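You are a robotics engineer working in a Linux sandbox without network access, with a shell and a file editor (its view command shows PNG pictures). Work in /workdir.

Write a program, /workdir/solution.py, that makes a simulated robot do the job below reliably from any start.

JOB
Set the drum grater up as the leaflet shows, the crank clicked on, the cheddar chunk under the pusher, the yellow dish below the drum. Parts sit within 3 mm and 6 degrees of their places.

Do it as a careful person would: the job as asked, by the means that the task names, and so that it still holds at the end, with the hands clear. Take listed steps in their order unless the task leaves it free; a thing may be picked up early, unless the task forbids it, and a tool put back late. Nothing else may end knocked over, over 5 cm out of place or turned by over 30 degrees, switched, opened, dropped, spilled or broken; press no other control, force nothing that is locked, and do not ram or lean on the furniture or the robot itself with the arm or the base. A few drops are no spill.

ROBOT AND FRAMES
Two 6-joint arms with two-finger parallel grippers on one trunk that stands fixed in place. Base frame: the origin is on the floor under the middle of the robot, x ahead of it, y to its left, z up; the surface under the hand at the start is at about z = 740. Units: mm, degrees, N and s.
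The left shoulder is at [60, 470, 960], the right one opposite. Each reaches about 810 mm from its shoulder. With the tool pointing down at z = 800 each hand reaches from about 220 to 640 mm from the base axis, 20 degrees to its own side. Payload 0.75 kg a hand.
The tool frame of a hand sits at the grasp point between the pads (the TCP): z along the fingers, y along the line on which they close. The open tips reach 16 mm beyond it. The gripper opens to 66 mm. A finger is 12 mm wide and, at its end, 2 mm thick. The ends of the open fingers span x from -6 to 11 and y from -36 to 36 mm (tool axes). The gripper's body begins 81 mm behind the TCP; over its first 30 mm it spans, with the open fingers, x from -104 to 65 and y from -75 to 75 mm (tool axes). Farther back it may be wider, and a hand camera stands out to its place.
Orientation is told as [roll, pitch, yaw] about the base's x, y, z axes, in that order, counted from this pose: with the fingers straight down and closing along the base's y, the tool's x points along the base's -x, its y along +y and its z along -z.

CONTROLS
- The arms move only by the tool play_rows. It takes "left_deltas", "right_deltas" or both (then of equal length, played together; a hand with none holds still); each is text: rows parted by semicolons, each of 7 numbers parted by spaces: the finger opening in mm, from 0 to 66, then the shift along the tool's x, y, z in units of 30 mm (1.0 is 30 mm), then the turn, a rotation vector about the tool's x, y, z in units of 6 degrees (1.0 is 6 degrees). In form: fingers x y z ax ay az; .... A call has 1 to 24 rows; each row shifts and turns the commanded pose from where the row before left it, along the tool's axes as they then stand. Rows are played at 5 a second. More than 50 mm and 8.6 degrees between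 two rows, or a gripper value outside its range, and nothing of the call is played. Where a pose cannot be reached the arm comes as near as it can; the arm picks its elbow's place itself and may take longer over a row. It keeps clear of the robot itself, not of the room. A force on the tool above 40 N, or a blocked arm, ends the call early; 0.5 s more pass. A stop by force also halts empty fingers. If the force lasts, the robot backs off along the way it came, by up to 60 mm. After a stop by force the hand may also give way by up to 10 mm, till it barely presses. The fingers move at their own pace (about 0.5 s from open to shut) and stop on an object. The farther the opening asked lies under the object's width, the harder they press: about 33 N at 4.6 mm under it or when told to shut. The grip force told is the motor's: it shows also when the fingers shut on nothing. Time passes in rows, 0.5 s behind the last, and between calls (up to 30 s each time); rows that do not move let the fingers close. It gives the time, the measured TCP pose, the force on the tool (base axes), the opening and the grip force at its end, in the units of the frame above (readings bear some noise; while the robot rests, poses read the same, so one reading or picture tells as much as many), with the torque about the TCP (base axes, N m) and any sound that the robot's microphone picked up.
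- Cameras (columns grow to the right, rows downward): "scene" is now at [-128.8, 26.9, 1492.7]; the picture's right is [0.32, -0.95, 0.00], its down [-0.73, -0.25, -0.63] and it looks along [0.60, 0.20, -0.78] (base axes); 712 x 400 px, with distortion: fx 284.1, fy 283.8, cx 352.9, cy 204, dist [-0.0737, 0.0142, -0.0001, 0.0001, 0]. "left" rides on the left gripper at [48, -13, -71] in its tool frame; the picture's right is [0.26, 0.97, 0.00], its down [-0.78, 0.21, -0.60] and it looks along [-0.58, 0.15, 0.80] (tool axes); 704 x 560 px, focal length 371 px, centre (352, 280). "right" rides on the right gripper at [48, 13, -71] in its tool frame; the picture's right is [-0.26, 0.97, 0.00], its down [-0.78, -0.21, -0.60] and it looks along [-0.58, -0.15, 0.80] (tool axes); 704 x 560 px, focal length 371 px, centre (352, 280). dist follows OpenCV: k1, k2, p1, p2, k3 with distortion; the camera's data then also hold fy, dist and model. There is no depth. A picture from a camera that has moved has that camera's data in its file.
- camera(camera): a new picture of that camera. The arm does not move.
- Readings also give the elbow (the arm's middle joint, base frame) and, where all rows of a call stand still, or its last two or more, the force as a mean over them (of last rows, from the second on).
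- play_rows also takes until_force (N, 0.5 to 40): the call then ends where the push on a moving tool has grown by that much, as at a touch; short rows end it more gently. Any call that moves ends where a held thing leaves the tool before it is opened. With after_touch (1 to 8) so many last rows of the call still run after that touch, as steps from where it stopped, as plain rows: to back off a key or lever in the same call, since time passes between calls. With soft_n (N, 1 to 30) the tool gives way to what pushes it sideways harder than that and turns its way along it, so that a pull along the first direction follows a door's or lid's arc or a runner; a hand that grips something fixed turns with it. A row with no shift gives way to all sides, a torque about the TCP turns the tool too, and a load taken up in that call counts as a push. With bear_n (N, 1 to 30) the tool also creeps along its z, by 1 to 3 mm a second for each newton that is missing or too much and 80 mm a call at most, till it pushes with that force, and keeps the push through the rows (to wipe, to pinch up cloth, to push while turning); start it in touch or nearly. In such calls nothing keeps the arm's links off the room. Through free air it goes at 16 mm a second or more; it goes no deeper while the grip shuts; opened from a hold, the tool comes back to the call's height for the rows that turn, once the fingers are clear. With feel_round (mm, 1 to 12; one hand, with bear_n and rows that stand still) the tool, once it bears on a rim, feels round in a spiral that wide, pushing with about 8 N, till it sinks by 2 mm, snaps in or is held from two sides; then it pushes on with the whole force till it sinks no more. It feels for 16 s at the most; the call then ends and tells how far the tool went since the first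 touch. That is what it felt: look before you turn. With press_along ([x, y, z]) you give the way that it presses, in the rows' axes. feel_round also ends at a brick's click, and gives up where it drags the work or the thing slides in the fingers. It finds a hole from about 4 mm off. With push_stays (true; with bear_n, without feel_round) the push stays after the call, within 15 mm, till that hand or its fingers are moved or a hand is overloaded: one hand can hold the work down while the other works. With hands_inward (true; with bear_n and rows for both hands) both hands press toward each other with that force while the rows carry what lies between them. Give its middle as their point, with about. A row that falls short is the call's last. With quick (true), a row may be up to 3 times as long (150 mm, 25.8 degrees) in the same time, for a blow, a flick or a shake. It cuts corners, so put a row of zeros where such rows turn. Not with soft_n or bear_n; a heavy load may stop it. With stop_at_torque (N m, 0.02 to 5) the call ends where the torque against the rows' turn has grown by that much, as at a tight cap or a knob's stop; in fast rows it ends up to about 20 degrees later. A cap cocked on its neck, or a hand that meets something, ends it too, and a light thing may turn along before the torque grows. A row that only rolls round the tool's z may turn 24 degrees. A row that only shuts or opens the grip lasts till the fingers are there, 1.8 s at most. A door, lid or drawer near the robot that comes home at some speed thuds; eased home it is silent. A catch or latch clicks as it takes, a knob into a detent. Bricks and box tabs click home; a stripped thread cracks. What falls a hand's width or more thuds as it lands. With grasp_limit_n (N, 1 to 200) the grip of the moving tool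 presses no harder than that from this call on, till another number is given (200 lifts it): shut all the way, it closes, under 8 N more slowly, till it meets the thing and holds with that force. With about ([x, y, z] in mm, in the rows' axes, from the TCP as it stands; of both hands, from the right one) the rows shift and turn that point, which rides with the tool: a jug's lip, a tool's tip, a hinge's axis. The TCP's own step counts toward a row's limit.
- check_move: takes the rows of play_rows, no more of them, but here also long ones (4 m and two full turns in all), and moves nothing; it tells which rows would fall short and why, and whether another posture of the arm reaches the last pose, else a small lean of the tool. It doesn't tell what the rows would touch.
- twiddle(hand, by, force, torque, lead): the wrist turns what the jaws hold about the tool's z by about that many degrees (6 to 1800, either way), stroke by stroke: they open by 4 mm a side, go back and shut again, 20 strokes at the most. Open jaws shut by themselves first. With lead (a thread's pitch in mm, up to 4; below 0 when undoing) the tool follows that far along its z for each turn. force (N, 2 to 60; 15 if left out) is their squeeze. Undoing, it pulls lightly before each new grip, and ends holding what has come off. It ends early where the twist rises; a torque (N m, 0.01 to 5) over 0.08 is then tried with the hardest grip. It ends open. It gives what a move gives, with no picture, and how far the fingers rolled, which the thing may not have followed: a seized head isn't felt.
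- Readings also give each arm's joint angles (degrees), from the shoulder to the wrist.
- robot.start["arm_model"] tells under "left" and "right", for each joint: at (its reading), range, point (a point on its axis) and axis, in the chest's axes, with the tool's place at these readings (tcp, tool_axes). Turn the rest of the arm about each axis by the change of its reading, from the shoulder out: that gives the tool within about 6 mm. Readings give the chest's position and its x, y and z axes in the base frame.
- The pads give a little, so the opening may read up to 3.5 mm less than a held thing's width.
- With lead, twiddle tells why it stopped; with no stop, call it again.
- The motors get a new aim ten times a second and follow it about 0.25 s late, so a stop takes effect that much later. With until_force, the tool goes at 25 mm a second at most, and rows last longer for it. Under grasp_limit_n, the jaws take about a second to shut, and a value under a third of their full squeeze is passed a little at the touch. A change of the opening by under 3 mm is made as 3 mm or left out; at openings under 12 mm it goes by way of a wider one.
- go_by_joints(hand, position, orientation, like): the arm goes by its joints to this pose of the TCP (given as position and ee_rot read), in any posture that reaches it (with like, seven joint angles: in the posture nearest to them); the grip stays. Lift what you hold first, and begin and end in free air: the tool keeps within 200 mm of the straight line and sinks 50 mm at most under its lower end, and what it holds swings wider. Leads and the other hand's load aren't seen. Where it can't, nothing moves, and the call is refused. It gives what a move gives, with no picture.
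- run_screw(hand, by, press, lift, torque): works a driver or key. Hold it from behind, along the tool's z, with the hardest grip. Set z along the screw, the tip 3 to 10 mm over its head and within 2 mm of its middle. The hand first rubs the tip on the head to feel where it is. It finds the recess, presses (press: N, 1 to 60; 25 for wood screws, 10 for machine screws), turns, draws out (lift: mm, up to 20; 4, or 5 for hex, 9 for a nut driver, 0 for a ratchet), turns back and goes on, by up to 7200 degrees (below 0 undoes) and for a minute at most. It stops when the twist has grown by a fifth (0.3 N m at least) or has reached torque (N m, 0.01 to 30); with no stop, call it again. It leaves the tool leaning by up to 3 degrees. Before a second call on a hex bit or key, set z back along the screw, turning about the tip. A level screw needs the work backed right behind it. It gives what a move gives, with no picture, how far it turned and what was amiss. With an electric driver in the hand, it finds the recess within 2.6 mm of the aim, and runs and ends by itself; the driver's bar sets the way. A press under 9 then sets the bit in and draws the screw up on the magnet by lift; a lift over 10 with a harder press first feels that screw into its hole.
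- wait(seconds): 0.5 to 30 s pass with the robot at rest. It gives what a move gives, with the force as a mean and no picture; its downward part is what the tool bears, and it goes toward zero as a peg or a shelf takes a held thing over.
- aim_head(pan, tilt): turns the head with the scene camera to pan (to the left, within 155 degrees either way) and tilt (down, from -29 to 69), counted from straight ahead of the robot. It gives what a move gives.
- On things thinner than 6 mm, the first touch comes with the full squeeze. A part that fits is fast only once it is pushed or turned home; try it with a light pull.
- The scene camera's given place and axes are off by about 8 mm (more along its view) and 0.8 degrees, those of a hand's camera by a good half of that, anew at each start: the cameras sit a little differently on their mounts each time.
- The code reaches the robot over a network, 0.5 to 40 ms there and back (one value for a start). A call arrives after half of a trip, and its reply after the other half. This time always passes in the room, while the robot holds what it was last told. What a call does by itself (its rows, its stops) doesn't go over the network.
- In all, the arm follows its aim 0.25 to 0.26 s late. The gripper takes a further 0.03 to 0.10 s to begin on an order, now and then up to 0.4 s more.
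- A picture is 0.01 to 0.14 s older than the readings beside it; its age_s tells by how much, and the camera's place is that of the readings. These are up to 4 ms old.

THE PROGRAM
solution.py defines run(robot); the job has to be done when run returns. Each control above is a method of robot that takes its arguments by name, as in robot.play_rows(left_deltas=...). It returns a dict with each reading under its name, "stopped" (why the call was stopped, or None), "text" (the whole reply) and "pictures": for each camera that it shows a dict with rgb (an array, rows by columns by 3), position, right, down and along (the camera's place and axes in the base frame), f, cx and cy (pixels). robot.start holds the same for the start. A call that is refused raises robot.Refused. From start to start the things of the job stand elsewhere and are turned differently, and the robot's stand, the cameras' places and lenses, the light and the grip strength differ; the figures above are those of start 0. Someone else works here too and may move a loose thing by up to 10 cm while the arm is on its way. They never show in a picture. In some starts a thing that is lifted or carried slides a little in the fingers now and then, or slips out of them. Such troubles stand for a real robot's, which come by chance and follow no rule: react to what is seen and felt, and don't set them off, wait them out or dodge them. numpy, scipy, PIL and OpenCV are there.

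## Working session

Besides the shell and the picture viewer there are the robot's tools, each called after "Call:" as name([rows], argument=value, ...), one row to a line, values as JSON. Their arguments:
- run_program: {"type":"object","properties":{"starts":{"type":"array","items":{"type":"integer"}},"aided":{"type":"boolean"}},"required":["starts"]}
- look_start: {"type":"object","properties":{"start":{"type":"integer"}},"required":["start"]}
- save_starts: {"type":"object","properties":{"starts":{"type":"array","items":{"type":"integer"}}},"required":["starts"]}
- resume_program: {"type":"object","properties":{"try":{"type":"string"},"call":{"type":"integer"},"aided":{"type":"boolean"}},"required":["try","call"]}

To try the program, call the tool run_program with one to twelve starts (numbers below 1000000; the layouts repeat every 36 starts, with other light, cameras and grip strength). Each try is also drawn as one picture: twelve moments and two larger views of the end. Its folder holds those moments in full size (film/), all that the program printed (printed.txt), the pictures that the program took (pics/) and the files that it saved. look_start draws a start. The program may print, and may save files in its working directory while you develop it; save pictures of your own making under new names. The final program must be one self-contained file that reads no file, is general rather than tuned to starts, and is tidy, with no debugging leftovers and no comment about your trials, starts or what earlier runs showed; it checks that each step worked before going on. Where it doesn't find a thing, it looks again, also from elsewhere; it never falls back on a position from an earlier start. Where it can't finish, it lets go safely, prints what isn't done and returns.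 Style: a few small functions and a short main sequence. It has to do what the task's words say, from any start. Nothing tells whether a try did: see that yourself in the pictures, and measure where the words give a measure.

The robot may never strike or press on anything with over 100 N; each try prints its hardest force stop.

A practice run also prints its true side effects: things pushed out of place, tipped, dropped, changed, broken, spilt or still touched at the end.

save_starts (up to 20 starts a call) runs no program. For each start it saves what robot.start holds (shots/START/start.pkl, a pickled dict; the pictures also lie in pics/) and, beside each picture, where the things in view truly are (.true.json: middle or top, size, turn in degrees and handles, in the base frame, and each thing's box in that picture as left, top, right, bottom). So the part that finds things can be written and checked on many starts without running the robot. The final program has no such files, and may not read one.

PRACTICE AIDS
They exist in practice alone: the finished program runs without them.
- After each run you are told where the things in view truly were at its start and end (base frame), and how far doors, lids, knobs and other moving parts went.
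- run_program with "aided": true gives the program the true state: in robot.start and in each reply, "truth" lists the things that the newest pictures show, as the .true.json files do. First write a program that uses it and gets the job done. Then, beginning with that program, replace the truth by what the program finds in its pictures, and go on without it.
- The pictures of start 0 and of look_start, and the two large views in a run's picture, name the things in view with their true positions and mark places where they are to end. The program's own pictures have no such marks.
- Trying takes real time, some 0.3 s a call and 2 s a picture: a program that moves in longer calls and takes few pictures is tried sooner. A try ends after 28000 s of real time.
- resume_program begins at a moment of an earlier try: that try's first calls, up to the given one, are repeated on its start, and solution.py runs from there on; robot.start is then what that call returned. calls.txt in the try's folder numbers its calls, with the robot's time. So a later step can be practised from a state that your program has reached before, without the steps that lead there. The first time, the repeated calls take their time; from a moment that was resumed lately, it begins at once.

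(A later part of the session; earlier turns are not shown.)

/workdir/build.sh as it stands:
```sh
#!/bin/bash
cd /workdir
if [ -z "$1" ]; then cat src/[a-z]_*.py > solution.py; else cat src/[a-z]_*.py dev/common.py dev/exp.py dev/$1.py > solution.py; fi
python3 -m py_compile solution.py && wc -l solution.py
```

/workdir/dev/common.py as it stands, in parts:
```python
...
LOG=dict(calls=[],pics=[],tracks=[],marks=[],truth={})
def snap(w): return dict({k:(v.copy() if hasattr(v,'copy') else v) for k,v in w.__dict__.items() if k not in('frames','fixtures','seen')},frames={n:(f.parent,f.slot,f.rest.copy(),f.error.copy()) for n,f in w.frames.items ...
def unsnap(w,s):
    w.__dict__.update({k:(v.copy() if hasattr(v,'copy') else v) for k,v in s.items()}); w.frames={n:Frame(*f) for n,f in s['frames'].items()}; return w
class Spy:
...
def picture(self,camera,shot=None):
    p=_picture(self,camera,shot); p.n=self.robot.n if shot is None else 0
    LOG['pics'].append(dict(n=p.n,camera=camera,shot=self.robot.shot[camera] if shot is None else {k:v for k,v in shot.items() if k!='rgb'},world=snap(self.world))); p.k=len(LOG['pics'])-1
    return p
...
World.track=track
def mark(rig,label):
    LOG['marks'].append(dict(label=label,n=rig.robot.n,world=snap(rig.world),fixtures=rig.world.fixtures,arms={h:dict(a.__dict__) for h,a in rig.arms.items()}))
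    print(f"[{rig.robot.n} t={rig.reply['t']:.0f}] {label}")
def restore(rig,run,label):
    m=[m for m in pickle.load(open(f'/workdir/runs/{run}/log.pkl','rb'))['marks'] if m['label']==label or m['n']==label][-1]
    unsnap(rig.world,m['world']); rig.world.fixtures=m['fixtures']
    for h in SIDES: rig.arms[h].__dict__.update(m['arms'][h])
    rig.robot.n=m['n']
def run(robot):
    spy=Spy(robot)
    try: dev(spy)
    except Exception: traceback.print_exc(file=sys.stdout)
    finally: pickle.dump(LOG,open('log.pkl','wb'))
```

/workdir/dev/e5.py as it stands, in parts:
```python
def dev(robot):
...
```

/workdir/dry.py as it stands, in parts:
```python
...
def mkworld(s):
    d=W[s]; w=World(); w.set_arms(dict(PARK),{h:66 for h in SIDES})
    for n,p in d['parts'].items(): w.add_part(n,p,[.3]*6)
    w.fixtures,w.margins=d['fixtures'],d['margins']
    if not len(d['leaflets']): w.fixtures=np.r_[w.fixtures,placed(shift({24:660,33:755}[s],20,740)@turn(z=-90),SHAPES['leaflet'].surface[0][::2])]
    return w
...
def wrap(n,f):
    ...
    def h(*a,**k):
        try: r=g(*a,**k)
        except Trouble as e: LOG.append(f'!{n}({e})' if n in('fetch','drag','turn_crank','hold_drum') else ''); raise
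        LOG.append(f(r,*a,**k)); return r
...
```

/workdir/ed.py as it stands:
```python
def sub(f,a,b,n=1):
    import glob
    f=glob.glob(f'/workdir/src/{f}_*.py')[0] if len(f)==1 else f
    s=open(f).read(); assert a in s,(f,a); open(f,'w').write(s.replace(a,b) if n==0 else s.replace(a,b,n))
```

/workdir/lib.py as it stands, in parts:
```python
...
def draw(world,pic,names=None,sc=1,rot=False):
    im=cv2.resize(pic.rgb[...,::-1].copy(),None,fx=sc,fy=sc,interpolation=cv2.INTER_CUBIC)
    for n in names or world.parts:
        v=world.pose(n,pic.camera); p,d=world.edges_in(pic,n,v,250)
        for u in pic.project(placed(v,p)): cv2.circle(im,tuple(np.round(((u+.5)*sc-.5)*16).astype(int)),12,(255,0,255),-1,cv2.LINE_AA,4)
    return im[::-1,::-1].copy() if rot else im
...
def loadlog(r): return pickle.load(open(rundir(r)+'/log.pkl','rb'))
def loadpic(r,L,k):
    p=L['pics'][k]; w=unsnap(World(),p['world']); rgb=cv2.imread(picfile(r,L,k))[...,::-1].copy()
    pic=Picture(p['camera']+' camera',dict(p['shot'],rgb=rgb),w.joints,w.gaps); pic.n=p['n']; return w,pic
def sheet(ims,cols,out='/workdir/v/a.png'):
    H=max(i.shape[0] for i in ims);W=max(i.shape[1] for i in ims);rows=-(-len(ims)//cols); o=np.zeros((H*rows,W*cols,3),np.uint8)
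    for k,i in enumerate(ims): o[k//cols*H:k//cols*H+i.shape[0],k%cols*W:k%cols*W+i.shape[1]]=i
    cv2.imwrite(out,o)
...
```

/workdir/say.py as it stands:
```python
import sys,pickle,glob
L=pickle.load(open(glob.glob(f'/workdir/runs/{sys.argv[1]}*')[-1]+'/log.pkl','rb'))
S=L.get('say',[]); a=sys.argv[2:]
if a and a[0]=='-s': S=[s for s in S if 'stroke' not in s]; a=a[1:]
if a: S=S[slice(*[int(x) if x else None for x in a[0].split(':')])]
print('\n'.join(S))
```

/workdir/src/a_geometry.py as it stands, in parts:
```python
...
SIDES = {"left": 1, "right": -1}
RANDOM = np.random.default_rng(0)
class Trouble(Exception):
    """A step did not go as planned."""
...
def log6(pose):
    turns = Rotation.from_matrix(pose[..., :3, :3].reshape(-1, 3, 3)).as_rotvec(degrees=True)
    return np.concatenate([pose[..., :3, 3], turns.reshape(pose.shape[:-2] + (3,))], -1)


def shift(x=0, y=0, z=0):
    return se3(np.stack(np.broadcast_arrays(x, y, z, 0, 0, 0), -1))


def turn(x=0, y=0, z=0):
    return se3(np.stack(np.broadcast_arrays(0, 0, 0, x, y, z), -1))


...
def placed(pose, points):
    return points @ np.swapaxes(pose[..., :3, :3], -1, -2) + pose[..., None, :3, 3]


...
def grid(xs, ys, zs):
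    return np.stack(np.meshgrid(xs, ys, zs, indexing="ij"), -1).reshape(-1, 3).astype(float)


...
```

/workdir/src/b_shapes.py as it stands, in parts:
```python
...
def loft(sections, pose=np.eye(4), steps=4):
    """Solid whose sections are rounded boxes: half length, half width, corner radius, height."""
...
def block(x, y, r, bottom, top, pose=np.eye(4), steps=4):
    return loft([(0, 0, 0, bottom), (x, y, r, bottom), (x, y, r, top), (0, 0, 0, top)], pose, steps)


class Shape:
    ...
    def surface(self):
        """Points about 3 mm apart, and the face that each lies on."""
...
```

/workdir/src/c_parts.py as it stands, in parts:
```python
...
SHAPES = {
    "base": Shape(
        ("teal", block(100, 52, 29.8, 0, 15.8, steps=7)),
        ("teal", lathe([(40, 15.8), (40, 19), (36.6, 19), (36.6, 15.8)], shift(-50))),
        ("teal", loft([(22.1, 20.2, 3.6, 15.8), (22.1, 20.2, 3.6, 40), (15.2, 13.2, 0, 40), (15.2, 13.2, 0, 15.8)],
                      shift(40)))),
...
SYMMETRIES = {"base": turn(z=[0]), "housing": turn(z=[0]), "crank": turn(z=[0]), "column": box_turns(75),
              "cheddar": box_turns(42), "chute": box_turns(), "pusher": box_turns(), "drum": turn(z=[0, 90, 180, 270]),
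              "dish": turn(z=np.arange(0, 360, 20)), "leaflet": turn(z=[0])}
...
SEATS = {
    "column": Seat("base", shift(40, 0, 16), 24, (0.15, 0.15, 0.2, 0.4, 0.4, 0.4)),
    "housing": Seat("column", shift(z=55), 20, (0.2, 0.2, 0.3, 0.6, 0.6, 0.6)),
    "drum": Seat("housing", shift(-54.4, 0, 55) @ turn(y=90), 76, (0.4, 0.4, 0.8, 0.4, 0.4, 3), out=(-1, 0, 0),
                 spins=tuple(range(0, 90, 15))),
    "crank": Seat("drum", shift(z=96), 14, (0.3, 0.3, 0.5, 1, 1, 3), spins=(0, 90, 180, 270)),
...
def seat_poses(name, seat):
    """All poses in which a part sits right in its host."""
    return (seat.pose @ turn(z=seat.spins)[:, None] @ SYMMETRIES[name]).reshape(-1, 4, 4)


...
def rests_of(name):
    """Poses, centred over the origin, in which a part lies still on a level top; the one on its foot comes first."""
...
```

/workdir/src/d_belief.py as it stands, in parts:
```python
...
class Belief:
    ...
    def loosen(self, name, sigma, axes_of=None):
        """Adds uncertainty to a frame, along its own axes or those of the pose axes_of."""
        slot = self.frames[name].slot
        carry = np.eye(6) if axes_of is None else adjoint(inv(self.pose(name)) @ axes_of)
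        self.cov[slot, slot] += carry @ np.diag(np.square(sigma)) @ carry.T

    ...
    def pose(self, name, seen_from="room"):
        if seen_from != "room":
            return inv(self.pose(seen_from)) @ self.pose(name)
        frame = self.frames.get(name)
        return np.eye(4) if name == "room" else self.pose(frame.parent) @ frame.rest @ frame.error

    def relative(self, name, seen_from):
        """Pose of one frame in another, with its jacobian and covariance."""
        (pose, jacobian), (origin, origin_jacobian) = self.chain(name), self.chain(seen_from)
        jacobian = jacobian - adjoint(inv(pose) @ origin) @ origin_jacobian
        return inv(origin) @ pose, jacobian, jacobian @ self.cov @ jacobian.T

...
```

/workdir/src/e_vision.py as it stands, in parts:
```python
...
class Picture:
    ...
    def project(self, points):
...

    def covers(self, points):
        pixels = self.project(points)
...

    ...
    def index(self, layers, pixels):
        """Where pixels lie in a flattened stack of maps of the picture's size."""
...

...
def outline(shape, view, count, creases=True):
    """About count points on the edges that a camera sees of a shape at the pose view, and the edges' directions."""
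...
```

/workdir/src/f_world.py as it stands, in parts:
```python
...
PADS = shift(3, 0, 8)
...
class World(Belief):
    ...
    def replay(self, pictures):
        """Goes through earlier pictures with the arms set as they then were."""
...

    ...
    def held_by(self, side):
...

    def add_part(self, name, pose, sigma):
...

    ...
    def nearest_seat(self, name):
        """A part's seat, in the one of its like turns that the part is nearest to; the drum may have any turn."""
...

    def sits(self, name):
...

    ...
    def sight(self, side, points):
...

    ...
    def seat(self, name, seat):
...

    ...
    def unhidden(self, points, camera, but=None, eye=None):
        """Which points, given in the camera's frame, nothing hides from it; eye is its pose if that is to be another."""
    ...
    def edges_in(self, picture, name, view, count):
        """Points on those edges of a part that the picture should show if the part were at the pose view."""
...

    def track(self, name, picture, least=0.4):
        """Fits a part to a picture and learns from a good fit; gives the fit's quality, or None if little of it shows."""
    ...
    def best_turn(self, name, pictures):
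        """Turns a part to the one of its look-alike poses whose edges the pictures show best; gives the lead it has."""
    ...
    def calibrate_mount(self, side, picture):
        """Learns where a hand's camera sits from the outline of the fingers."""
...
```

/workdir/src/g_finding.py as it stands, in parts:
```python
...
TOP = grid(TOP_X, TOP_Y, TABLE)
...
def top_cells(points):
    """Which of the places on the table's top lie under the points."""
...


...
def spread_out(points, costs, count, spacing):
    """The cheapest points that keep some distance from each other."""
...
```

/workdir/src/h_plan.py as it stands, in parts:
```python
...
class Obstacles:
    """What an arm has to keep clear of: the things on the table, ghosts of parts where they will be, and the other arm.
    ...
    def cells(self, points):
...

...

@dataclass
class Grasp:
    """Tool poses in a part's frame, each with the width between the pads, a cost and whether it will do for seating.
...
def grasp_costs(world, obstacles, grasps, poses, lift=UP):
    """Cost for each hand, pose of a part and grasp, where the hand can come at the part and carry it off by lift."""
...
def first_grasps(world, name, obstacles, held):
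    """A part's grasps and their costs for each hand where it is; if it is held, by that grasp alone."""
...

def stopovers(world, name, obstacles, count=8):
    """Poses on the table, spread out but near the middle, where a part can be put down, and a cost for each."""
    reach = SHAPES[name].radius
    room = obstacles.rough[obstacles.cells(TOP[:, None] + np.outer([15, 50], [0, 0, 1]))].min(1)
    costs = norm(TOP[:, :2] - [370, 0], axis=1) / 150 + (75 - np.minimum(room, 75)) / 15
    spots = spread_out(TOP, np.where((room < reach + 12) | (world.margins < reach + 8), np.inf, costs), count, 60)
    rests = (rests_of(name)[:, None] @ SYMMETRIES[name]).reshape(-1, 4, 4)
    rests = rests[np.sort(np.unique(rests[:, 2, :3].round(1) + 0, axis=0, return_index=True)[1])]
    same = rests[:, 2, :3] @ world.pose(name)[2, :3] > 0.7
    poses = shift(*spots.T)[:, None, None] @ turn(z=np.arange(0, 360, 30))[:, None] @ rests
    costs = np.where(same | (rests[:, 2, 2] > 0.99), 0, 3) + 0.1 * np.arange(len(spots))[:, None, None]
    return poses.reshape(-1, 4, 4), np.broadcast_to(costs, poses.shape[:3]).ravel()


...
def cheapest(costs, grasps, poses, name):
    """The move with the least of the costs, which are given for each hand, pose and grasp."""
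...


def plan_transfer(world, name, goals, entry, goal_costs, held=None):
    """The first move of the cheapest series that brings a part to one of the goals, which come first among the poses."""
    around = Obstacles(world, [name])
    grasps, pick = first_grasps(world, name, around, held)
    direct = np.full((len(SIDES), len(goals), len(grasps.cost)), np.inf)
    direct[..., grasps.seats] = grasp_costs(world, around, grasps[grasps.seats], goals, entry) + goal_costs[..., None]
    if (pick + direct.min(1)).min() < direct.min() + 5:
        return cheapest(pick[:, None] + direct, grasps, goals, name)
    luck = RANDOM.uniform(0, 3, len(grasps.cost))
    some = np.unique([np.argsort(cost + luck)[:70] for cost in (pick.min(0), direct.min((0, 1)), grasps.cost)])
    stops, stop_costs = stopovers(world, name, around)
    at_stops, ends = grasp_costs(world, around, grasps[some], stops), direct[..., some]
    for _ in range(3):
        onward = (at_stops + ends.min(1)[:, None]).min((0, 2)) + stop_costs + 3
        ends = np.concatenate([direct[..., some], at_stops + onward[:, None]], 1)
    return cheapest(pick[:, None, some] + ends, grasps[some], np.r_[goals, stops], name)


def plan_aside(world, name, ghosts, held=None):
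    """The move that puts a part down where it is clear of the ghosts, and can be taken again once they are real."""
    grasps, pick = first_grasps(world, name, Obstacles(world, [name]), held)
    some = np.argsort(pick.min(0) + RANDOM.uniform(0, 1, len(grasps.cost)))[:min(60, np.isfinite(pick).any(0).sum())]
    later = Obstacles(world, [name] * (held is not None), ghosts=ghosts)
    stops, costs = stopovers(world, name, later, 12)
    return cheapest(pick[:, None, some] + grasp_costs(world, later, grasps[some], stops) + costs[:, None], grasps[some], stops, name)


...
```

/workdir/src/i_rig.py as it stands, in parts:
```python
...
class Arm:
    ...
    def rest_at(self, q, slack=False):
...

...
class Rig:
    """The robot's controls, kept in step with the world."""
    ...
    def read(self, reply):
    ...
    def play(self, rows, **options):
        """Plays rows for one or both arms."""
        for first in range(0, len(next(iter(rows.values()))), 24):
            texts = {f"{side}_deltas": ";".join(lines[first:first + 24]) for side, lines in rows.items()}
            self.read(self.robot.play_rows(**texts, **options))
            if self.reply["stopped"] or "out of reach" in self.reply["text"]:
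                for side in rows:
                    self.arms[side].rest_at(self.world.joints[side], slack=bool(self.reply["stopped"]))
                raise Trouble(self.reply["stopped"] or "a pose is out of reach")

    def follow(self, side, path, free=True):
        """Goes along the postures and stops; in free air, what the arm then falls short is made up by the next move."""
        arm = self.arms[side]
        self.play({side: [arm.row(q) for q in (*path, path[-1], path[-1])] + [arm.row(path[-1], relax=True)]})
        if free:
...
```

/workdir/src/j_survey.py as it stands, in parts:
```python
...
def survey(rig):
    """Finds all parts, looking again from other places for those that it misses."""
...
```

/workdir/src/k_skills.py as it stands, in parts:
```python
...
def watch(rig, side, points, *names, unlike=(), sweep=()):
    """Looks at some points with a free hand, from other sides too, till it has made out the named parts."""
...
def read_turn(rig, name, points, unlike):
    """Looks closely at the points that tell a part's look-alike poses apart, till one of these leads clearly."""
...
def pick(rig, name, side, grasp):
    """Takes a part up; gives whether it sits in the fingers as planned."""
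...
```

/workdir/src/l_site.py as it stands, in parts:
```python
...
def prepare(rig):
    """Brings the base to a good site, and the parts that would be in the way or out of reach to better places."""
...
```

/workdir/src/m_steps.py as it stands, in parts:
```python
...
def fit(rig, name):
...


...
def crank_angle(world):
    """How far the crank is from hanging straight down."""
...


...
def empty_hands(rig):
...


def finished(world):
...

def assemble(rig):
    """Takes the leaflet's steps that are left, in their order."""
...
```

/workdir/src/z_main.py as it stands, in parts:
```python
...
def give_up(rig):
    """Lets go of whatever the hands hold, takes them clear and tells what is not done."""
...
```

```bash
cd /workdir && cat > t.py <<'E'
from dry import *
print(rests_of('crank')[:,2,:3].round(2))
for s in (19,31,2,7):
    w=mkworld(s); 
    if s==2: w.add_part('base',shift(475,50,740)@turn(z=90)@shift(-40),[.3]*6)
    for n in ('column','housing','drum'): w.seat(n,SEATS[n])
    name='crank'; seat=SEATS[name]; host=w.pose('drum'); goals=host@seat_poses(name,seat)
    around=Obstacles(w,[name]); grasps,pick=first_grasps(w,name,around,None)
    d=grasp_costs(w,around,grasps,goals,host[:3,:3]@seat.entry); d[...,~grasps.seats]=np.inf
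    stops,sc=stopovers(w,name,around); at=grasp_costs(w,around,grasps,stops)
    good=np.isfinite(d).any((0,1))
    print(s,w.pose(name)[:2,3].round(),'grasps',len(grasps.cost),'pick',np.isfinite(pick).sum(1),'direct',np.isfinite(d).sum(2).tolist(),'stops',len(stops),np.unique((placed(stops,SHAPES[name].centre[None])[:,0,:2]).round(),axis=0).tolist())
    print('  stops w/ final grasp',np.isfinite(at[...,good]).any(2).sum(1),'reachable from pick',(np.isfinite(at)&np.isfinite(pick)[:,None]).any(2).sum(1))
    if s==19:
        for k in np.flatnonzero(good): print(grasps.pose[k,:3,2].round(2),grasps.pose[k,:3,1].round(),d[1,:,k].round(1),np.isfinite(at[...,k]).sum(1))
E
OMP_NUM_THREADS=1 python3 t.py
```

```text
[[ 0.    0.    1.  ]
 [-0.05  1.    0.05]
 [-0.05 -1.    0.05]
 [ 0.35  0.   -0.94]]
19 [ 538. -140.] grasps 620 pick [ 0 16] direct [[0, 0, 0, 0], [9, 5, 4, 2]] stops 384 [[302.0, -54.0], [338.0, -108.0], [362.0, -48.0], [422.0, 240.0], [482.0, 246.0], [536.0, -108.0], [608.0, 72.0], [614.0, 138.0]]
  stops w/ final grasp [59 44] reachable from pick [ 0 45]
[1. 0. 0.] [0. 1. 0.] [inf 1.6 inf inf] [0 0]
[ 0.97  0.   -0.26] [0. 1. 0.] [1.2 1.8 inf inf] [0 0]
[ 0.87  0.   -0.5 ] [0. 1. 0.] [0.4 inf inf inf] [0 0]
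[ 0.71  0.   -0.71] [0. 1. 0.] [0.5 inf inf inf] [9 4]
[ 0.5   0.   -0.87] [0. 1. 0.] [0.6 inf inf inf] [26 11]
[ 0.26  0.   -0.97] [0. 1. 0.] [inf inf inf 1.4] [36 27]
[-0.26  0.   -0.97] [0. 1. 0.] [inf 1.5 0.8 inf] [34 34]
[-0.5   0.   -0.87] [0. 1. 0.] [inf inf 0.6 inf] [28 18]
[-0.71  0.   -0.71] [0. 1. 0.] [inf inf 0.5 inf] [10  6]
[ 0.97  0.   -0.26] [ 0. -1.  0.] [1.8 2.1 inf inf] [0 0]
[ 0.87  0.   -0.5 ] [ 0. -1.  0.] [0.4 inf inf inf] [0 0]
[ 0.71  0.   -0.71] [ 0. -1.  0.] [0.5 inf inf inf] [6 4]
[ 0.5   0.   -0.87] [ 0. -1.  0.] [0.6 inf inf inf] [14  5]
[ 0.26  0.   -0.97] [ 0. -1.  0.] [0.8 inf inf 1.5] [25 17]
[-0.26  0.   -0.97] [ 0. -1. -0.] [inf 1.4 inf inf] [36 36]
[-0.5   0.   -0.87] [ 0. -1. -0.] [inf inf 0.6 inf] [38 32]
31 [ 504. -123.] grasps 620 pick [ 0 28] direct [[0, 0, 0, 0], [10, 5, 7, 5]] stops 384 [[296.0, 78.0], [308.0, 138.0], [356.0, 102.0], [368.0, 162.0], [446.0, 300.0], [464.0, -60.0], [524.0, -54.0], [554.0, -108.0]]
  stops w/ final grasp [60 49] reachable from pick [ 0 56]
2 [511. -38.] grasps 1565 pick [0 0] direct [[13, 8, 7, 10], [0, 0, 0, 0]] stops 384 [[296.0, 126.0], [320.0, 186.0], [344.0, 30.0], [344.0, 90.0], [368.0, 150.0], [368.0, 222.0], [416.0, 186.0], [476.0, 192.0]]
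  stops w/ final grasp [96 27] reachable from pick [0 0]
7 [ 533. -248.] grasps 620 pick [ 0 36] direct [[0, 0, 0, 0], [12, 8, 7, 8]] stops 384 [[296.0, -174.0], [296.0, -48.0], [368.0, -198.0], [398.0, 252.0], [422.0, 192.0], [464.0, -174.0], [482.0, 198.0], [512.0, -210.0]]
  stops w/ final grasp [49 60] reachable from pick [ 0 60]
```

```bash
cd /workdir && python3 - <<'E'
from ed import sub
s=open('src/h_plan.py').read()
a=s.index('def stopovers('); b=s.index('@dataclass\nclass Move')
s=s[:a]+'''def stopovers(world, name, obstacles, count):
    """Poses on the table, spread out but near the middle, where a part can be put down, and a cost for each."""
    shape = SHAPES[name]
    room = np.minimum(obstacles.rough[obstacles.cells(TOP[:, None] + np.outer([15, 50], [0, 0, 1]))].min(1), world.margins + 15)
    costs = norm(TOP[:, :2] - [360, 0], axis=1) / 110 + (70 - np.minimum(room, 70)) / 18
    spots = spread_out(TOP, np.where(room < 0.6 * shape.radius + 15, np.inf, costs), count, 55)
    rests = (rests_of(name)[:, None] @ SYMMETRIES[name]).reshape(-1, 4, 4)
    rests = rests[np.sort(np.unique(rests[:, 2, :3].round(1) + 0, axis=0, return_index=True)[1])]
    same = rests[:, 2, :3] @ world.pose(name)[2, :3] > 0.7
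    poses = shift(*spots.T)[:, None, None] @ turn(z=np.arange(0, 360, 30) + RANDOM.uniform(0, 30))[:, None] @ rests
    points = placed(poses, shape.surface[0][:100])
    free = np.minimum(obstacles.rough[obstacles.cells(points)], world.margins[top_cells(points)] + 5).min(-1) > 18
    costs = np.where(same | (rests[:, 2, 2] > 0.99), 0, 3) + 0.07 * np.arange(len(spots))[:, None, None]
    return poses[free], np.broadcast_to(costs, free.shape)[free]


'''+s[b:]
a=s.index('    luck = RANDOM'); b=s.index('def plan_aside')
s=s[:a]+'''    for spots, tries in ((10, 80), (24, 250)):
        luck = RANDOM.uniform(0, 3, len(grasps.cost))
        some = np.unique([np.argsort(cost + luck)[:tries] for cost in (pick.min(0), direct.min((0, 1)), grasps.cost)])
        stops, stop_costs = stopovers(world, name, around, spots)
        at_stops, ends = grasp_costs(world, around, grasps[some], stops), direct[..., some]
        for _ in range(3):
            onward = (at_stops + ends.min(1)[:, None]).min((0, 2)) + stop_costs + 3
            ends = np.concatenate([direct[..., some], at_stops + onward[:, None]], 1)
        costs = pick[:, None, some] + ends
        if costs.min() < np.inf or np.isinf(pick.min() + direct.min()):
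            break
    return cheapest(costs, grasps[some], np.r_[goals, stops], name)


'''+s[b:]
s=s.replace("stopovers(world, name, later, 12)","stopovers(world, name, later, 16)")
open('src/h_plan.py','w').write(s)
E
sed -i "s/f'!{n}({e})'/f'!{n}'/" dry.py
(OMP_NUM_THREADS=1 python3 dry.py $(seq 0 2 35) > d0.txt 2>&1 &  OMP_NUM_THREADS=1 python3 dry.py $(seq 1 2 35) > d1.txt 2>&1; wait); cat d0.txt d1.txt | sort -n | cut -c1-200
```

```text
0 545,31,99 ok | colL houL druR druR craR craL cheR chuR chuL pusR disL disR calls 310 21s
1 553,-62,-84 ok | colR houL druL druL craR craL craR cheR chuR pusR disL calls 292 23s
2 527,181,94 ok colL> craR> cheL> DRAG(475,50,90) | colL houL druL druR craR craL craL cheL chuL pusR disL calls 357 25s
3 516,48,-74 ok DRAG(475,50,-90) | colL houL houL druL druL craR craR craR cheL chuL pusR disL calls 320 18s
4 321,-59,179 ok | colR houL druL druL craR craL craL cheL chuR pusR disR calls 291 18s
5 557,-79,-115 ok | colR houL houR druL druL craR craR craR cheL chuR pusR disL calls 308 20s
6 586,40,-99 ok | colR colL houL houL druL druL craR craR craR cheL cheL chuR chuL pusL disL calls 356 19s
7 485,-20,-90 ok | colR houL druL druL craR craR craR cheR chuL pusR disL calls 290 17s
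8 574,-31,-78 ok colR> DRAG(475,-10,-105) | colL houL houR druL druL craR craR cheL chuR pusR disL calls 321 18s
9 629,-6,0 ok chuL> pusR> DRAG(612,-1,21) DRAG(597,-4,30) DRAG(475,-40,90) | colL houL houL druL druR craR craL craL craL cheR chuL pusR pusL disL disR calls 432 47s
10 529,55,14 ok DRAG(475,50,90) | colL houL druL druL druL craR craR craL cheR chuR pusR disR calls 321 18s
11 493,74,-89 ok | colL houL druL druL craR craR cheL chuL pusL disL calls 274 12s
12 529,89,-107 ok | colL houL druL druL craR craR TURN cheL chuR chuL pusR disL calls 304 14s
13 502,42,-86 ok | colL houL druL druL craR craL craR cheL chuR pusR disL calls 292 11s
14 471,-125,-110 ok | colR houL druL druL craR craR cheR chuR pusR disL calls 274 10s
15 489,0,-89 ok | colL houL houL druL druL craL craL craR cheL chuL pusR disL calls 309 19s
16 474,77,102 ok | colL houL druL druR craL craL craL cheR cheL chuR pusL disL disR calls 325 21s
17 527,-1,-80 ok | colL houL druL druL craL craR cheL chuR pusR pusR disL calls 292 12s
18 464,8,-88 ok | colL houL druL druL craR craR craR cheR chuL pusR disL calls 291 12s
19 485,30,-90 ok | colL houL druR druL craR craR craR cheL chuL pusR disL calls 292 11s
20 501,8,-2 ok pusR> DRAG(450,-40,-90) | colL houL druL druL craR craR cheL chuR pusR disL calls 305 18s
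21 475,16,113 ok | colR houL houL druR druR craR craR craL TURN cheL chuR pusR disR calls 320 13s
22 531,37,97 ok | colL houL druL druR craR craL craL cheL chuR pusL disL disR calls 310 23s
23 473,2,91 ok | colR houL druL druR craR craL cheR chuR pusR disR calls 278 12s
24 486,33,-90 ok | colR houL druL druL craR craL craR cheL cheL chuL pusR disL calls 308 17s
25 511,-37,-86 ok | colR houL druR druL craR craR craR cheR chuL pusR disL calls 291 13s
26 445,98,133 ok | colR houL druL druR craR craL craL TURN cheR chuL pusL disL disR calls 323 30s
27 535,-20,-90 ok | colR colR houL druL druL craR craR craR cheL chuR chuR pusR disL calls 322 20s
28 619,157,25 ok craR> cheR> chuL> DRAG(494,67,95) | colL houL druL druL !fetch disL> craR craL craL craL cheR chuL pusL disL calls 388 27s
29 526,15,84 ok | colL houL houL druL druR craR craL cheL chuR pusR disL disR calls 310 18s
30 485,-20,-90 ok | colR houL houL druL druL craR craR craR cheR chuR pusR disL calls 306 18s
31 485,80,-90 ok | colL houL houL druL druL craR craR craR cheL chuL pusL disL calls 306 12s
32 534,80,-91 ok | colL houL houL druL druL craR craL craR cheL chuL pusR pusL disL calls 325 18s
33 584,-103,-90 ok | colR houL houR druL druL craR craR craR cheR cheR chuR pusR disL calls 323 12s
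34 493,51,92 ok | colR houR druL druR craR craR craL cheL chuL pusR disL disR calls 312 22s
35 417,73,164 ok | colR houL druL druL craR craR craL cheR chuR pusR disL calls 292 17s
```

```bash
cd /workdir && ls runs/021_start51 runs/022_start0; python3 - <<'E'
from ed import sub
sub('z','''def run(robot):
    rig = Rig(robot)
    for side in SIDES:
        rig.world.calibrate_mount(side, rig.picture(side, robot.start["pictures"][side]))
    for _ in range(16):
        try:
            empty_hands(rig)
            survey(rig)
            if finished(rig.world):
                return print("The grater is set up.")
            if not rig.world.sits("column"):
                prepare(rig)
            assemble(rig)
        except (Trouble, robot.Refused) as trouble:
            print(f"Looking again: {trouble}.")
    give_up(rig)
''','''def set_up_grater(rig):
    """Looks the table over and does what is left to do, till a look shows the job done; gives whether it did."""
    for _ in range(16):
        try:
            empty_hands(rig)
            survey(rig)
            if finished(rig.world):
                return True
            if not rig.world.sits("column"):
                prepare(rig)
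            assemble(rig)
        except Trouble as trouble:
            print(f"Looking again: {trouble}.")
    return False


def run(robot):
    rig = Rig(robot)
    for side in SIDES:
        rig.world.calibrate_mount(side, rig.picture(side, robot.start["pictures"][side]))
    if not set_up_grater(rig):
        give_up(rig)
''')
sub('i','''            self.read(self.robot.play_rows(**texts, **options))
            if self.reply["stopped"] or "out of reach" in self.reply["text"]:
                for side in rows:
                    self.arms[side].rest_at(self.world.joints[side], slack=bool(self.reply["stopped"]))
                raise Trouble(self.reply["stopped"] or "a pose is out of reach")
''','''            try:
                self.read(self.robot.play_rows(**texts, **options))
                fault = self.reply["stopped"] or ("out of reach" in self.reply["text"] and "a pose is out of reach")
            except self.robot.Refused as refusal:
                fault = refusal
            if fault:
                for side in rows:
                    self.arms[side].rest_at(self.world.joints[side], slack=bool(self.reply["stopped"]))
                raise Trouble(fault)
''')
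s=open('dev/common.py').read()
s=s[:s.index('def mark(')]+'''def mark(rig,label):
    LOG['marks'].append(dict(label=label,n=rig.robot.n,world=snap(rig.world),fixtures=rig.world.fixtures.astype(np.float32),arms={h:dict(a.__dict__) for h,a in rig.arms.items()},grasps={h:vars(g) for h,g in rig.grasps.items()},clicked=rig.clicked))
    hush(f"[{rig.robot.n} t={rig.reply['t']:.0f}] == {label}")
def restore(rig,run,label):
    import glob
    m=[m for m in pickle.load(open(glob.glob(f'/workdir/runs/{run}*')[-1]+'/log.pkl','rb'))['marks'] if m['label']==label or m['n']==label][-1]
    unsnap(rig.world,m['world']); rig.world.fixtures=m['fixtures'].astype(float); rig.grasps={h:Grasp(**g) for h,g in m['grasps'].items()}; rig.clicked=m['clicked']
    for h in SIDES: rig.arms[h].__dict__.update(m['arms'][h])
    rig.robot.n=m['n']
main_run=run
def run(robot):
    spy=Spy(robot); t=time.process_time()
    try: dev(spy)
    except Exception: traceback.print_exc(file=sys.stdout)
    finally: LOG['cpu']=time.process_time()-t; pickle.dump(LOG,open('log.pkl','wb'))
def resume(robot,run,label):
    rig=Rig(robot); restore(rig,run,label); return rig
'''
s=s.replace("if k not in('frames','fixtures','seen')},frames","if k not in('frames','fixtures','margins')},margins=w.margins,frames")
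open('dev/common.py','w').write(s)
E
cat > dev/exp.py <<'E'
def f1(a): return ' '.join(f'{x:.1f}' for x in np.ravel(a))
def trace(owner,name,after):
    f=owner[name] if isinstance(owner,dict) else getattr(owner,name)
    def g(*a,**k):
        r=f(*a,**k); after(r,*a,**k); return r
    if isinstance(owner,dict): owner[name]=g
    else: setattr(owner,name,g)
def hush(*a): LOG.setdefault('say',[]).append(' '.join(map(str,a)))
_print=print
def print(*a,**k): _print(*a,**k); hush('PRINT',len(LOG['calls']),*a)
say=print
G=globals()
def tiltof(M): return int(np.degrees(np.arccos(-M[2,2])))
def planned(T,w,n,*a,**k): hush('plan',n,T.side,T.index,'tilt',tiltof(w.pose(n)@T.grasp.pose),tiltof(T.pose@T.grasp.pose),'w',T.grasp.width,'sk',T.grasp.skew,'at',f1(T.grasp.pose[:3,3]),'to',T.pose[:3,3].round())
for n in ('plan_transfer','plan_aside'): trace(G,n,planned)
trace(G,'plan_guide',lambda T,w,n,*a,**k: hush('guide',n,T.side,T.index,'tilt',tiltof(T.pose@T.grasp.pose),'sk',T.grasp.skew))
def held(r,rig,h):
    n=rig.world.held_by(h); hush(f' [{rig.robot.n}] hold',n,r,f'{rig.world.gaps[h]:.1f} q{LOG["tracks"][-1][2] or 0:.2f}',f1(log6(inv(PADS)@rig.world.pose(n,h)@rig.grasps[h].pose@PADS)))
trace(G,'check_hold',held)
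def seatoff(f): return f1(log6(inv(f.seat.pose)@f.rig.world.pose(f.name,f.seat.host)))
trace(Fitting,'stroke',lambda r,f,end,force: hush(f'  [{f.rig.robot.n}] stroke {end:.1f} F{force}:',seatoff(f),'|',f1(f.rig.reply[f.side+'_force'])))
trace(Fitting,'line_up',lambda r,f: hush(f' [{f.rig.robot.n}] lined',seatoff(f),'sd',f1(np.sqrt(np.diag(f.rig.world.relative(f.name,f.seat.host)[2])))))
trace(Fitting,'draw_out',lambda r,f: hush(f' [{f.rig.robot.n}] DRAWN OUT',f.name))
def seated(r,rig,n,h): hush(f' [{rig.robot.n}] seated',n,f1(log6(inv(rig.world.nearest_seat(n).pose)@rig.world.pose(n,SEATS[n].host)))); mark(rig,n)
trace(G,'check_seat',seated)
trace(G,'survey',lambda r,rig: (hush('parts',{n:(rig.world.frames[n].parent[:3],*rig.world.pose(n)[:3,3].round().astype(int).tolist()) for n in rig.world.parts}),mark(rig,'survey')))
trace(G,'put_down',lambda r,rig,*a: mark(rig,'down'))
trace(G,'fetch',lambda r,rig,n,*a: mark(rig,'fetched '+n))
trace(G,'drag',lambda r,rig,way: (hush('dragged',f1(log6(inv(way[-1])@rig.world.pose('base')))),mark(rig,'dragged')))
trace(G,'turn_crank',lambda r,rig: (hush('turned',crank_angle(rig.world)),mark(rig,'turned')))
trace(World,'best_turn',lambda r,w,n,p: hush('  turn',n,f'lead {r:.0f}'))
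_play=Rig.play
def play(self,rows,**o):
    try: _play(self,rows,**o)
    finally:
        extra=[l for l in self.reply['text'].split('\n') if not l.startswith(('t:','left_','right_','chest','head','left joints','right joints'))]
        if extra or self.reply['stopped']: hush(f'[{self.robot.n}] TEXT',self.reply['stopped'],'|'.join(extra)[:300])
Rig.play=play
E
echo 'def dev(robot): main_run(robot)' > dev/main.py; ./build.sh main
```

```text
runs/021_start51:
calls.txt
film
film.png
log.pkl
pics
printed.txt
solution.py

runs/022_start0:
calls.txt
film
film.png
log.pkl
pics
printed.txt
solution.py
2146 solution.py
```

Call:
run_program(starts=[47])

```text
start 47: the program ran to its end; ended at 1655 s after 609 calls; force stops 0; side effects: none; picture: runs/023_start47/film.png
truly, at the start (base frame, mm): grater base middle [492.0, 114.0, 760.0], turned -89.0 degrees; grater column middle [375.0, -106.0, 777.0], turned 43.0 degrees; grater housing middle [447.0, 312.0, 790.0], turned -140.0 degrees; shredding drum middle [360.0, 192.0, 795.0], turned -122.0 degrees; cheddar chunk middle [397.0, -11.0, 761.0], turned 103.0 degrees; feed chute middle [303.0, -30.0, 770.0], turned -79.0 degrees; food pusher middle [310.0, 78.0, 773.0], turned -46.0 degrees; yellow dish middle [306.0, 326.0, 761.0], turned 84.0 degrees; grater crank middle [458.0, -107.0, 752.0], turned -85.0 degrees; cinnamon tin middle [435.0, 420.0, 748.0], turned 0.0 degrees
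truly, at the end (base frame, mm): grater base middle [492.0, 114.0, 760.0], turned -89.0 degrees; grater column middle [493.0, 74.0, 793.0], turned 91.0 degrees; grater housing middle [493.0, 74.0, 861.0], turned -89.0 degrees; shredding drum middle [493.0, 73.0, 865.0], turned -179.0 degrees; cheddar chunk middle [397.0, -11.0, 761.0], turned 103.0 degrees; feed chute middle [303.0, -30.0, 770.0], turned -79.0 degrees; food pusher middle [310.0, 78.0, 773.0], turned -46.0 degrees; yellow dish middle [306.0, 326.0, 761.0], turned 84.0 degrees; grater crank middle [458.0, -107.0, 752.0], turned -85.0 degrees; cinnamon tin middle [435.0, 420.0, 748.0], turned 0.0 degrees; yellow mailer right inner wall middle [391.0, 527.0, 741.0], turned to 0.0 degrees (shut 90.0, open 0.0); yellow mailer right wall top middle [391.0, 559.0, 741.0], turned to 0.0 degrees (shut 90.0, open 0.0); yellow mailer right outer wall middle [391.0, 592.0, 741.0], turned to -0.0 degrees (shut 90.0, open 0.0); yellow mailer right back ear middle [473.0, 601.0, 741.0], turned to 0.0 degrees (shut 90.0, open 0.0); yellow mailer right front ear middle [308.0, 601.0, 741.0], turned to -0.0 degrees (shut 90.0, open 0.0); yellow mailer right lid wing middle [556.0, 611.0, 741.0], turned to 0.0 degrees (shut 90.0, open 0.0)
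truly, parts that move: yellow mailer right inner wall turns from 90 (shut) to 0 (open) degrees: 0 at the start, 0 to 0 on the way, 0 at the end; yellow mailer right wall top turns from 90 (shut) to 0 (open) degrees: 0 at the start, 0 to 0 on the way, 0 at the end; yellow mailer right outer wall turns from 90 (shut) to 0 (open) degrees: -0 at the start, -0 to -0 on the way, -0 at the end; yellow mailer right back ear turns from 90 (shut) to 0 (open) degrees: 0 at the start, 0 to 0 on the way, 0 at the end; yellow mailer right front ear turns from 90 (shut) to 0 (open) degrees: -0 at the start, -0 to -0 on the way, -0 at the end; yellow mailer right lid wing turns from 90 (shut) to 0 (open) degrees: 0 at the start, 0 to 0 on the way, 0 at the end
Looking again: cannot make out the drum.
Looking again: cannot make out the drum.
Looking again: cannot make out the drum.
Looking again: cannot make out the drum.
Looking again: cannot make out the drum.
Looking again: cannot make out the drum.
Looking again: cannot make out the drum.
Looking again: cannot make out the drum.
Looking again: cannot make out the drum.
Looking again: cannot make out the drum.
Looking again: cannot make out the drum.
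Looking again: cannot make out the drum.
Looking again: cannot make out the drum.
Looking again: cannot make out the drum.
Looking again: cannot make out the drum.
Looking again: cannot make out the drum.
Not done: crank, cheddar, chute, pusher, dish
```

```bash
cd /workdir && python3 say.py 023 -s 0:28 | cut -c1-260; python3 show.py 023 l | sed -n '38,52p'; python3 -c "
from lib import *
L=loadlog('023'); print(L['cpu'],len(L['pics']))"; du -sh runs/023*
```

```text
parts {'base': ('roo', 504, 111, 740), 'housing': ('roo', 459, 310, 740), 'dish': ('roo', 316, 324, 740), 'drum': ('roo', 372, 190, 740), 'crank': ('roo', 490, -76, 753), 'cheddar': ('roo', 409, -14, 740), 'pusher': ('roo', 322, 76, 740), 'column': ('roo', 387
[24 t=69] == survey
plan column left 1 tilt 30 30 w 30 sk 0 at 0.0 -0.6 62.0 to [505.  71. 756.]
 [33] hold column True 28.9 q0.87 -1.0 -0.1 0.1 0.1 -0.5 0.0
 [35] hold column True 28.9 q0.75 -0.9 -0.1 0.1 0.1 -0.4 0.3
[35 t=105] == fetched column
 [40] lined -1.4 0.9 39.9 -0.1 0.2 -1.3 sd 0.3 0.3 0.2 0.3 0.3 0.4
 [47] hold column True 28.9 q0.80 -0.8 -0.3 -0.2 0.7 -0.6 1.0
 [51] seated column -0.0 0.0 0.2 0.1 -0.1 -0.1
[51 t=132] == column
  turn housing lead 29
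plan housing left 0 tilt 29 30 w 41.6 sk 0 at -6.1 -0.0 97.6 to [504.  71. 811.]
 [66] hold housing True 41.5 q0.91 0.2 -0.1 -1.1 -0.4 -0.4 0.1
 [68] hold housing True 41.5 q0.92 0.4 -0.3 -1.5 -0.3 -0.3 0.2
[68 t=166] == fetched housing
 [72] lined -0.4 -1.2 29.4 0.1 0.2 -0.3 sd 0.5 0.4 0.3 0.3 0.4 0.4
 [77] hold housing True 41.5 q0.99 0.4 -0.4 -1.7 -0.4 -0.2 0.2
 [81] seated housing -0.0 0.0 -0.0 0.1 -0.0 -0.3
[81 t=186] == housing
plan drum left 129 tilt 44 45 w 55.6 sk 0 at -2.7 0.7 75.1 to [341. 112. 768.]
 [92] hold drum True 54.7 q0.75 0.4 -0.1 0.2 -0.1 1.1 0.1
 [95] hold drum True 54.7 q0.72 0.4 -0.2 -0.4 -0.2 0.5 0.1
[100 t=221] == down
plan drum left 0 tilt 15 15 w 55.6 sk 0 at -10.4 0.0 4.3 to [502. 126. 866.]
 [110] hold drum True 54.7 q0.76 0.1 -0.2 -1.2 0.1 1.4 0.1
 [113] hold drum True 54.7 q0.75 -0.3 -0.3 -1.6 -0.0 0.5 -0.3
[113 t=246] == fetched drum
 [117] lined 0.8 -1.0 -87.2 -0.1 -0.1 -0.2 sd 0.4 0.6 0.3 0.3 0.3 1.0
116 right hou0.94 dru0.73
117 left hou0.80 dru0.81 bas0.78
134 left dru0.71
137 right hou0.96
138 left hou0.85 dru0.70 bas0.99 pus0.96
142 right bas0.82 hou0.75 dis0.71 che0.64 pus0.93 chu0.72
144 right bas0.81 hou0.80 dis0.83 che0.87 pus0.93 chu0.78
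147 right hou0.92 cra0.93
150 scene lea0.73 lea0.76 lea0.90 lea0.55 lea0.76 bas0.70 hou0.62 dis0.68 dru0.85 che0.74 pus0.64 col0.38 col0.31 col0.33 col0.34 col0.28 cra0.67 chu0.69 lea0.55 lea0.79 lea0.90 lea0.82 lea0.53 lea0.49 lea0.83
152 left bas0.68 hou0.70 dis0.71 dru0.73 che0.75 pus0.71 col0.14 col0.38 col0.29 cra0.68 chu0.70
154 left che0.81 cra0.63 chu0.66
158 left bas0.63 hou0.62 dis0.60 dru0.72 col0.19 col0.16 col0.23
162 right bas0.67 hou0.87 dis0.80 che0.81 pus0.87 col0.54 col0.59 col0.39 col0.47 col0.40 cra0.87 chu0.76
164 right bas0.91 hou0.92 che0.73 pus0.74 col0.12 col0.09 col0.36 col0.30 col0.13 chu0.87
168 right bas0.74 hou0.81 dis0.86 che0.75 pus0.86 cra0.88
111.29190681600001 195
160M	runs/023_start47
```

```bash
cd /workdir && python3 show.py 023 142,144,147 drum 400 3; df -h /workdir | tail -1
```

```text
/dev/vda        252G  2.4G   79G   3% /
```

View /workdir/v/a.png

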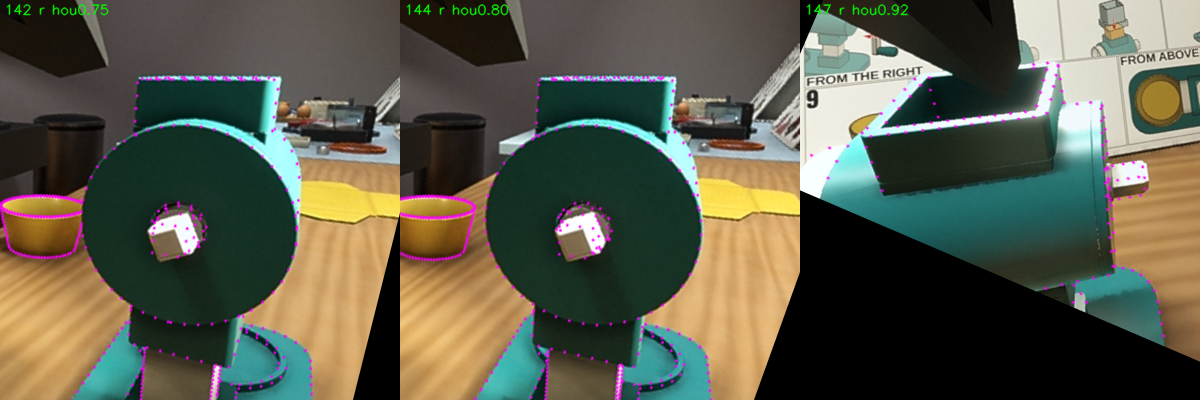

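```bash
cd /workdir && python3 - <<'E'
from ed import sub
sub('f','''        """Points on those edges of a part that the picture should show if the part were at the pose view."""
        points, directions = outline(SHAPES[name], view, count)
        seen = placed(view, points)
        keep = picture.covers(seen) & self.unhidden(seen, picture.camera, name)
        return points[keep], directions[keep]
''','''        """Points on the edges that a picture should show of a part at the pose view; of one in its seat, few will do."""
        points, directions = outline(SHAPES[name], view, count * (6 if self.frames[name].parent in SHAPES else 1))
        seen = placed(view, points)
        keep = np.flatnonzero(picture.covers(seen) & self.unhidden(seen, picture.camera, name))
        if len(keep) and np.ptp(picture.project(seen[keep]), axis=0).max() < 20:
            keep = keep[:0]
        return points[keep], directions[keep]
''')
sub('f','''        points, directions = self.edges_in(picture, name, view, 160)
        if len(points) < 30:
            return None
''','''        points, directions = self.edges_in(picture, name, view, 160)
        if len(points) < 30:
            return None
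        points, directions = (values[::len(points) // 160 + 1] for values in (points, directions))
''')
sub('k','''        if world.best_turn(name, pictures) > 15:
            return
        unlike.append(world.sight(side, points))
''','''        if world.best_turn(name, pictures) > 15:
            break
        unlike.append(world.sight(side, points))
    world.loosen(name, [0, 0, 0, 0, 0, 3])
    for picture in world.replay(pictures):
        world.track(name, picture)
''')
sub('m','''def hold_drum(rig, busy):''','''def read_shaft(rig):
    drum = rig.world.pose("drum")
    read_turn(rig, "drum", placed(drum, grid([-5, 0, 5], [-5, 0, 5], [111])), drum[:3, :2].T)


def fit_drum(rig, name):
    """Sees how the square shaft stands, so that the crank can hang down, and slides the drum in."""
    read_shaft(rig)
    fit(rig, name)


def hold_drum(rig, busy):''')
sub('m','''    drum = world.pose("drum")
    read_turn(rig, "drum", placed(drum, grid([-5, 0, 5], [-5, 0, 5], [111])), drum[:3, :2].T)
    crank = fetch''','''    read_shaft(rig)
    crank = fetch''')
sub('m','''STEPS = {"housing": fit_housing, "crank": click_crank}''','''STEPS = {"housing": fit_housing, "drum": fit_drum, "crank": click_crank}''')
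E
cat > t.py <<'E'
from lib import *
L=loadlog('023')
for k,p in enumerate(L['pics']):
    if p['n'] in (142,144,147):
        w,pic=loadpic('023',L,k); w.track('housing',pic); t=time.time(); s0=log6(inv(SEATS['drum'].pose)@w.pose('drum','housing'))
        q=w.track('drum',pic); lead=w.best_turn('drum',[pic]); w.loosen('drum',[0,0,0,0,0,3]); q2=w.track('drum',pic)
        print(p['n'],q,lead,q2,s0,log6(inv(SEATS['drum'].pose)@w.pose('drum','housing')),len(w.edges_in(pic,'drum',w.pose('drum',pic.camera),400)[0]),time.time()-t)
E
python3 t.py
```

```text
142 0.41306478 84.08916 0.62249 [-0.02  0.01 -1.2  -0.11  0.18  0.07] [ 0.02 -0.01 -1.09  0.03  0.24 24.33] 250 0.24553227424621582
144 0.38306653 47.309288 0.5836568 [-0.02  0.01 -1.08 -0.1   0.17  0.07] [ 0.09  0.03 -0.95 -0.09  0.31 19.5 ] 246 0.214155912399292
147 0.51458275 30.639065 0.5302912 [-0.02  0.02 -1.06 -0.1   0.19  0.05] [-0.06 -0.02 -1.17 -0.01  0.15 24.64] 227 0.21200776100158691
```

```bash
cd /workdir && cat > t.py <<'E'
from lib import *
L=loadlog('023'); ims=[]
for k,p in enumerate(L['pics']):
    if p['n'] in (142,144,147):
        w,pic=loadpic('023',L,k); w.track('housing',pic)
        lead=w.best_turn('drum',[pic]); w.loosen('drum',[0,0,0,0,0,3]); q2=w.track('drum',pic)
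        v=w.pose('drum',pic.camera); c=pic.project(placed(v,np.array([[0,0,103.]])))[0].astype(int); sc=5
        im=draw(w,pic,['drum'],sc); ims.append(im[max(0,(c[1]-40))*sc:(c[1]+40)*sc,(c[0]-40)*sc:(c[0]+40)*sc]); print(norm(placed(v,np.array([[0,0,103.]]))),log6(inv(SEATS['drum'].pose)@w.pose('drum','housing')))
sheet(ims,3)
E
python3 t.py
```

```text
169.35083122951485 [ 0.08 -0.   -1.04  0.02  0.31 23.73]
174.36709237775688 [ 0.09  0.03 -0.95 -0.09  0.31 19.5 ]
168.7561142895199 [-0.03 -0.01 -1.15  0.03  0.2  24.55]
```

View /workdir/v/a.png

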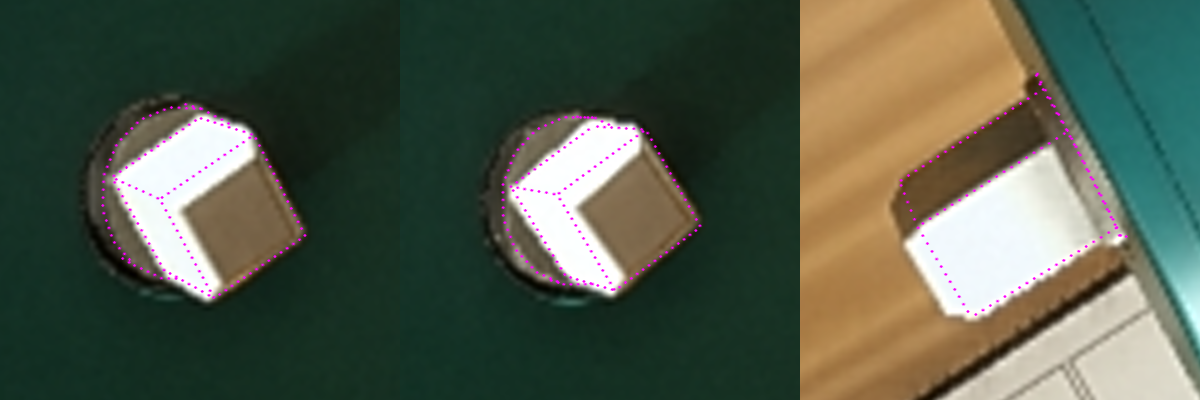

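```bash
cd /workdir && python3 - <<'E'
from ed import sub
sub('c','''("white", block(4.7, 4.7, 0, 95.9, 110))),''','''("white", loft([(4.7, 4.7, 0, 95.9), (4.7, 4.7, 0, 109), (3.8, 3.8, 0, 110), (0, 0, 0, 110)]))),''')
sub('k','''        watch(rig, side, points, name, unlike=unlike)
        pictures.append(rig.newest)
''','''        watch(rig, side, points, name if name in world.loose else SEATS[name].host, unlike=unlike)
        pictures.append(rig.newest)
''')
sub('k','''    world.loosen(name, [0, 0, 0, 0, 0, 3])
    for picture in world.replay(pictures):
        world.track(name, picture)
''','''    world.loosen(name, [0.5, 0.5, 1.5, 0, 0, 3])
    for picture in world.replay(pictures):
        world.track(name, picture)
''')
E
sed -i 's/w.loosen(.drum.,\[0,0,0,0,0,3\])/w.loosen("drum",[.5,.5,1.5,0,0,3])/; s/print(norm/print(lead,q2,norm/' t.py; python3 t.py
cat > dev/e1.py <<'E'
def dev(robot):
    rig=resume(robot,'023_start47','drum'); assemble(rig)
E
./build.sh e1; python3 say.py 023 -s | grep == | head -9
```

```text
51.810616 0.581517 168.36023724646955 [ 0.26 -0.11  0.13  0.06  0.32 24.12]
40.653008 0.54542994 173.48519363511184 [ 0.29  0.01  0.09 -0.    0.33 20.37]
34.35974 0.69481075 169.02606756496908 [ 0.19 -0.03  0.45 -0.04  0.21 24.76]
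2163 solution.py
[24 t=69] == survey
[35 t=105] == fetched column
[51 t=132] == column
[68 t=166] == fetched housing
[81 t=186] == housing
[100 t=221] == down
[113 t=246] == fetched drum
[138 t=287] == drum
[170 t=379] == survey
```

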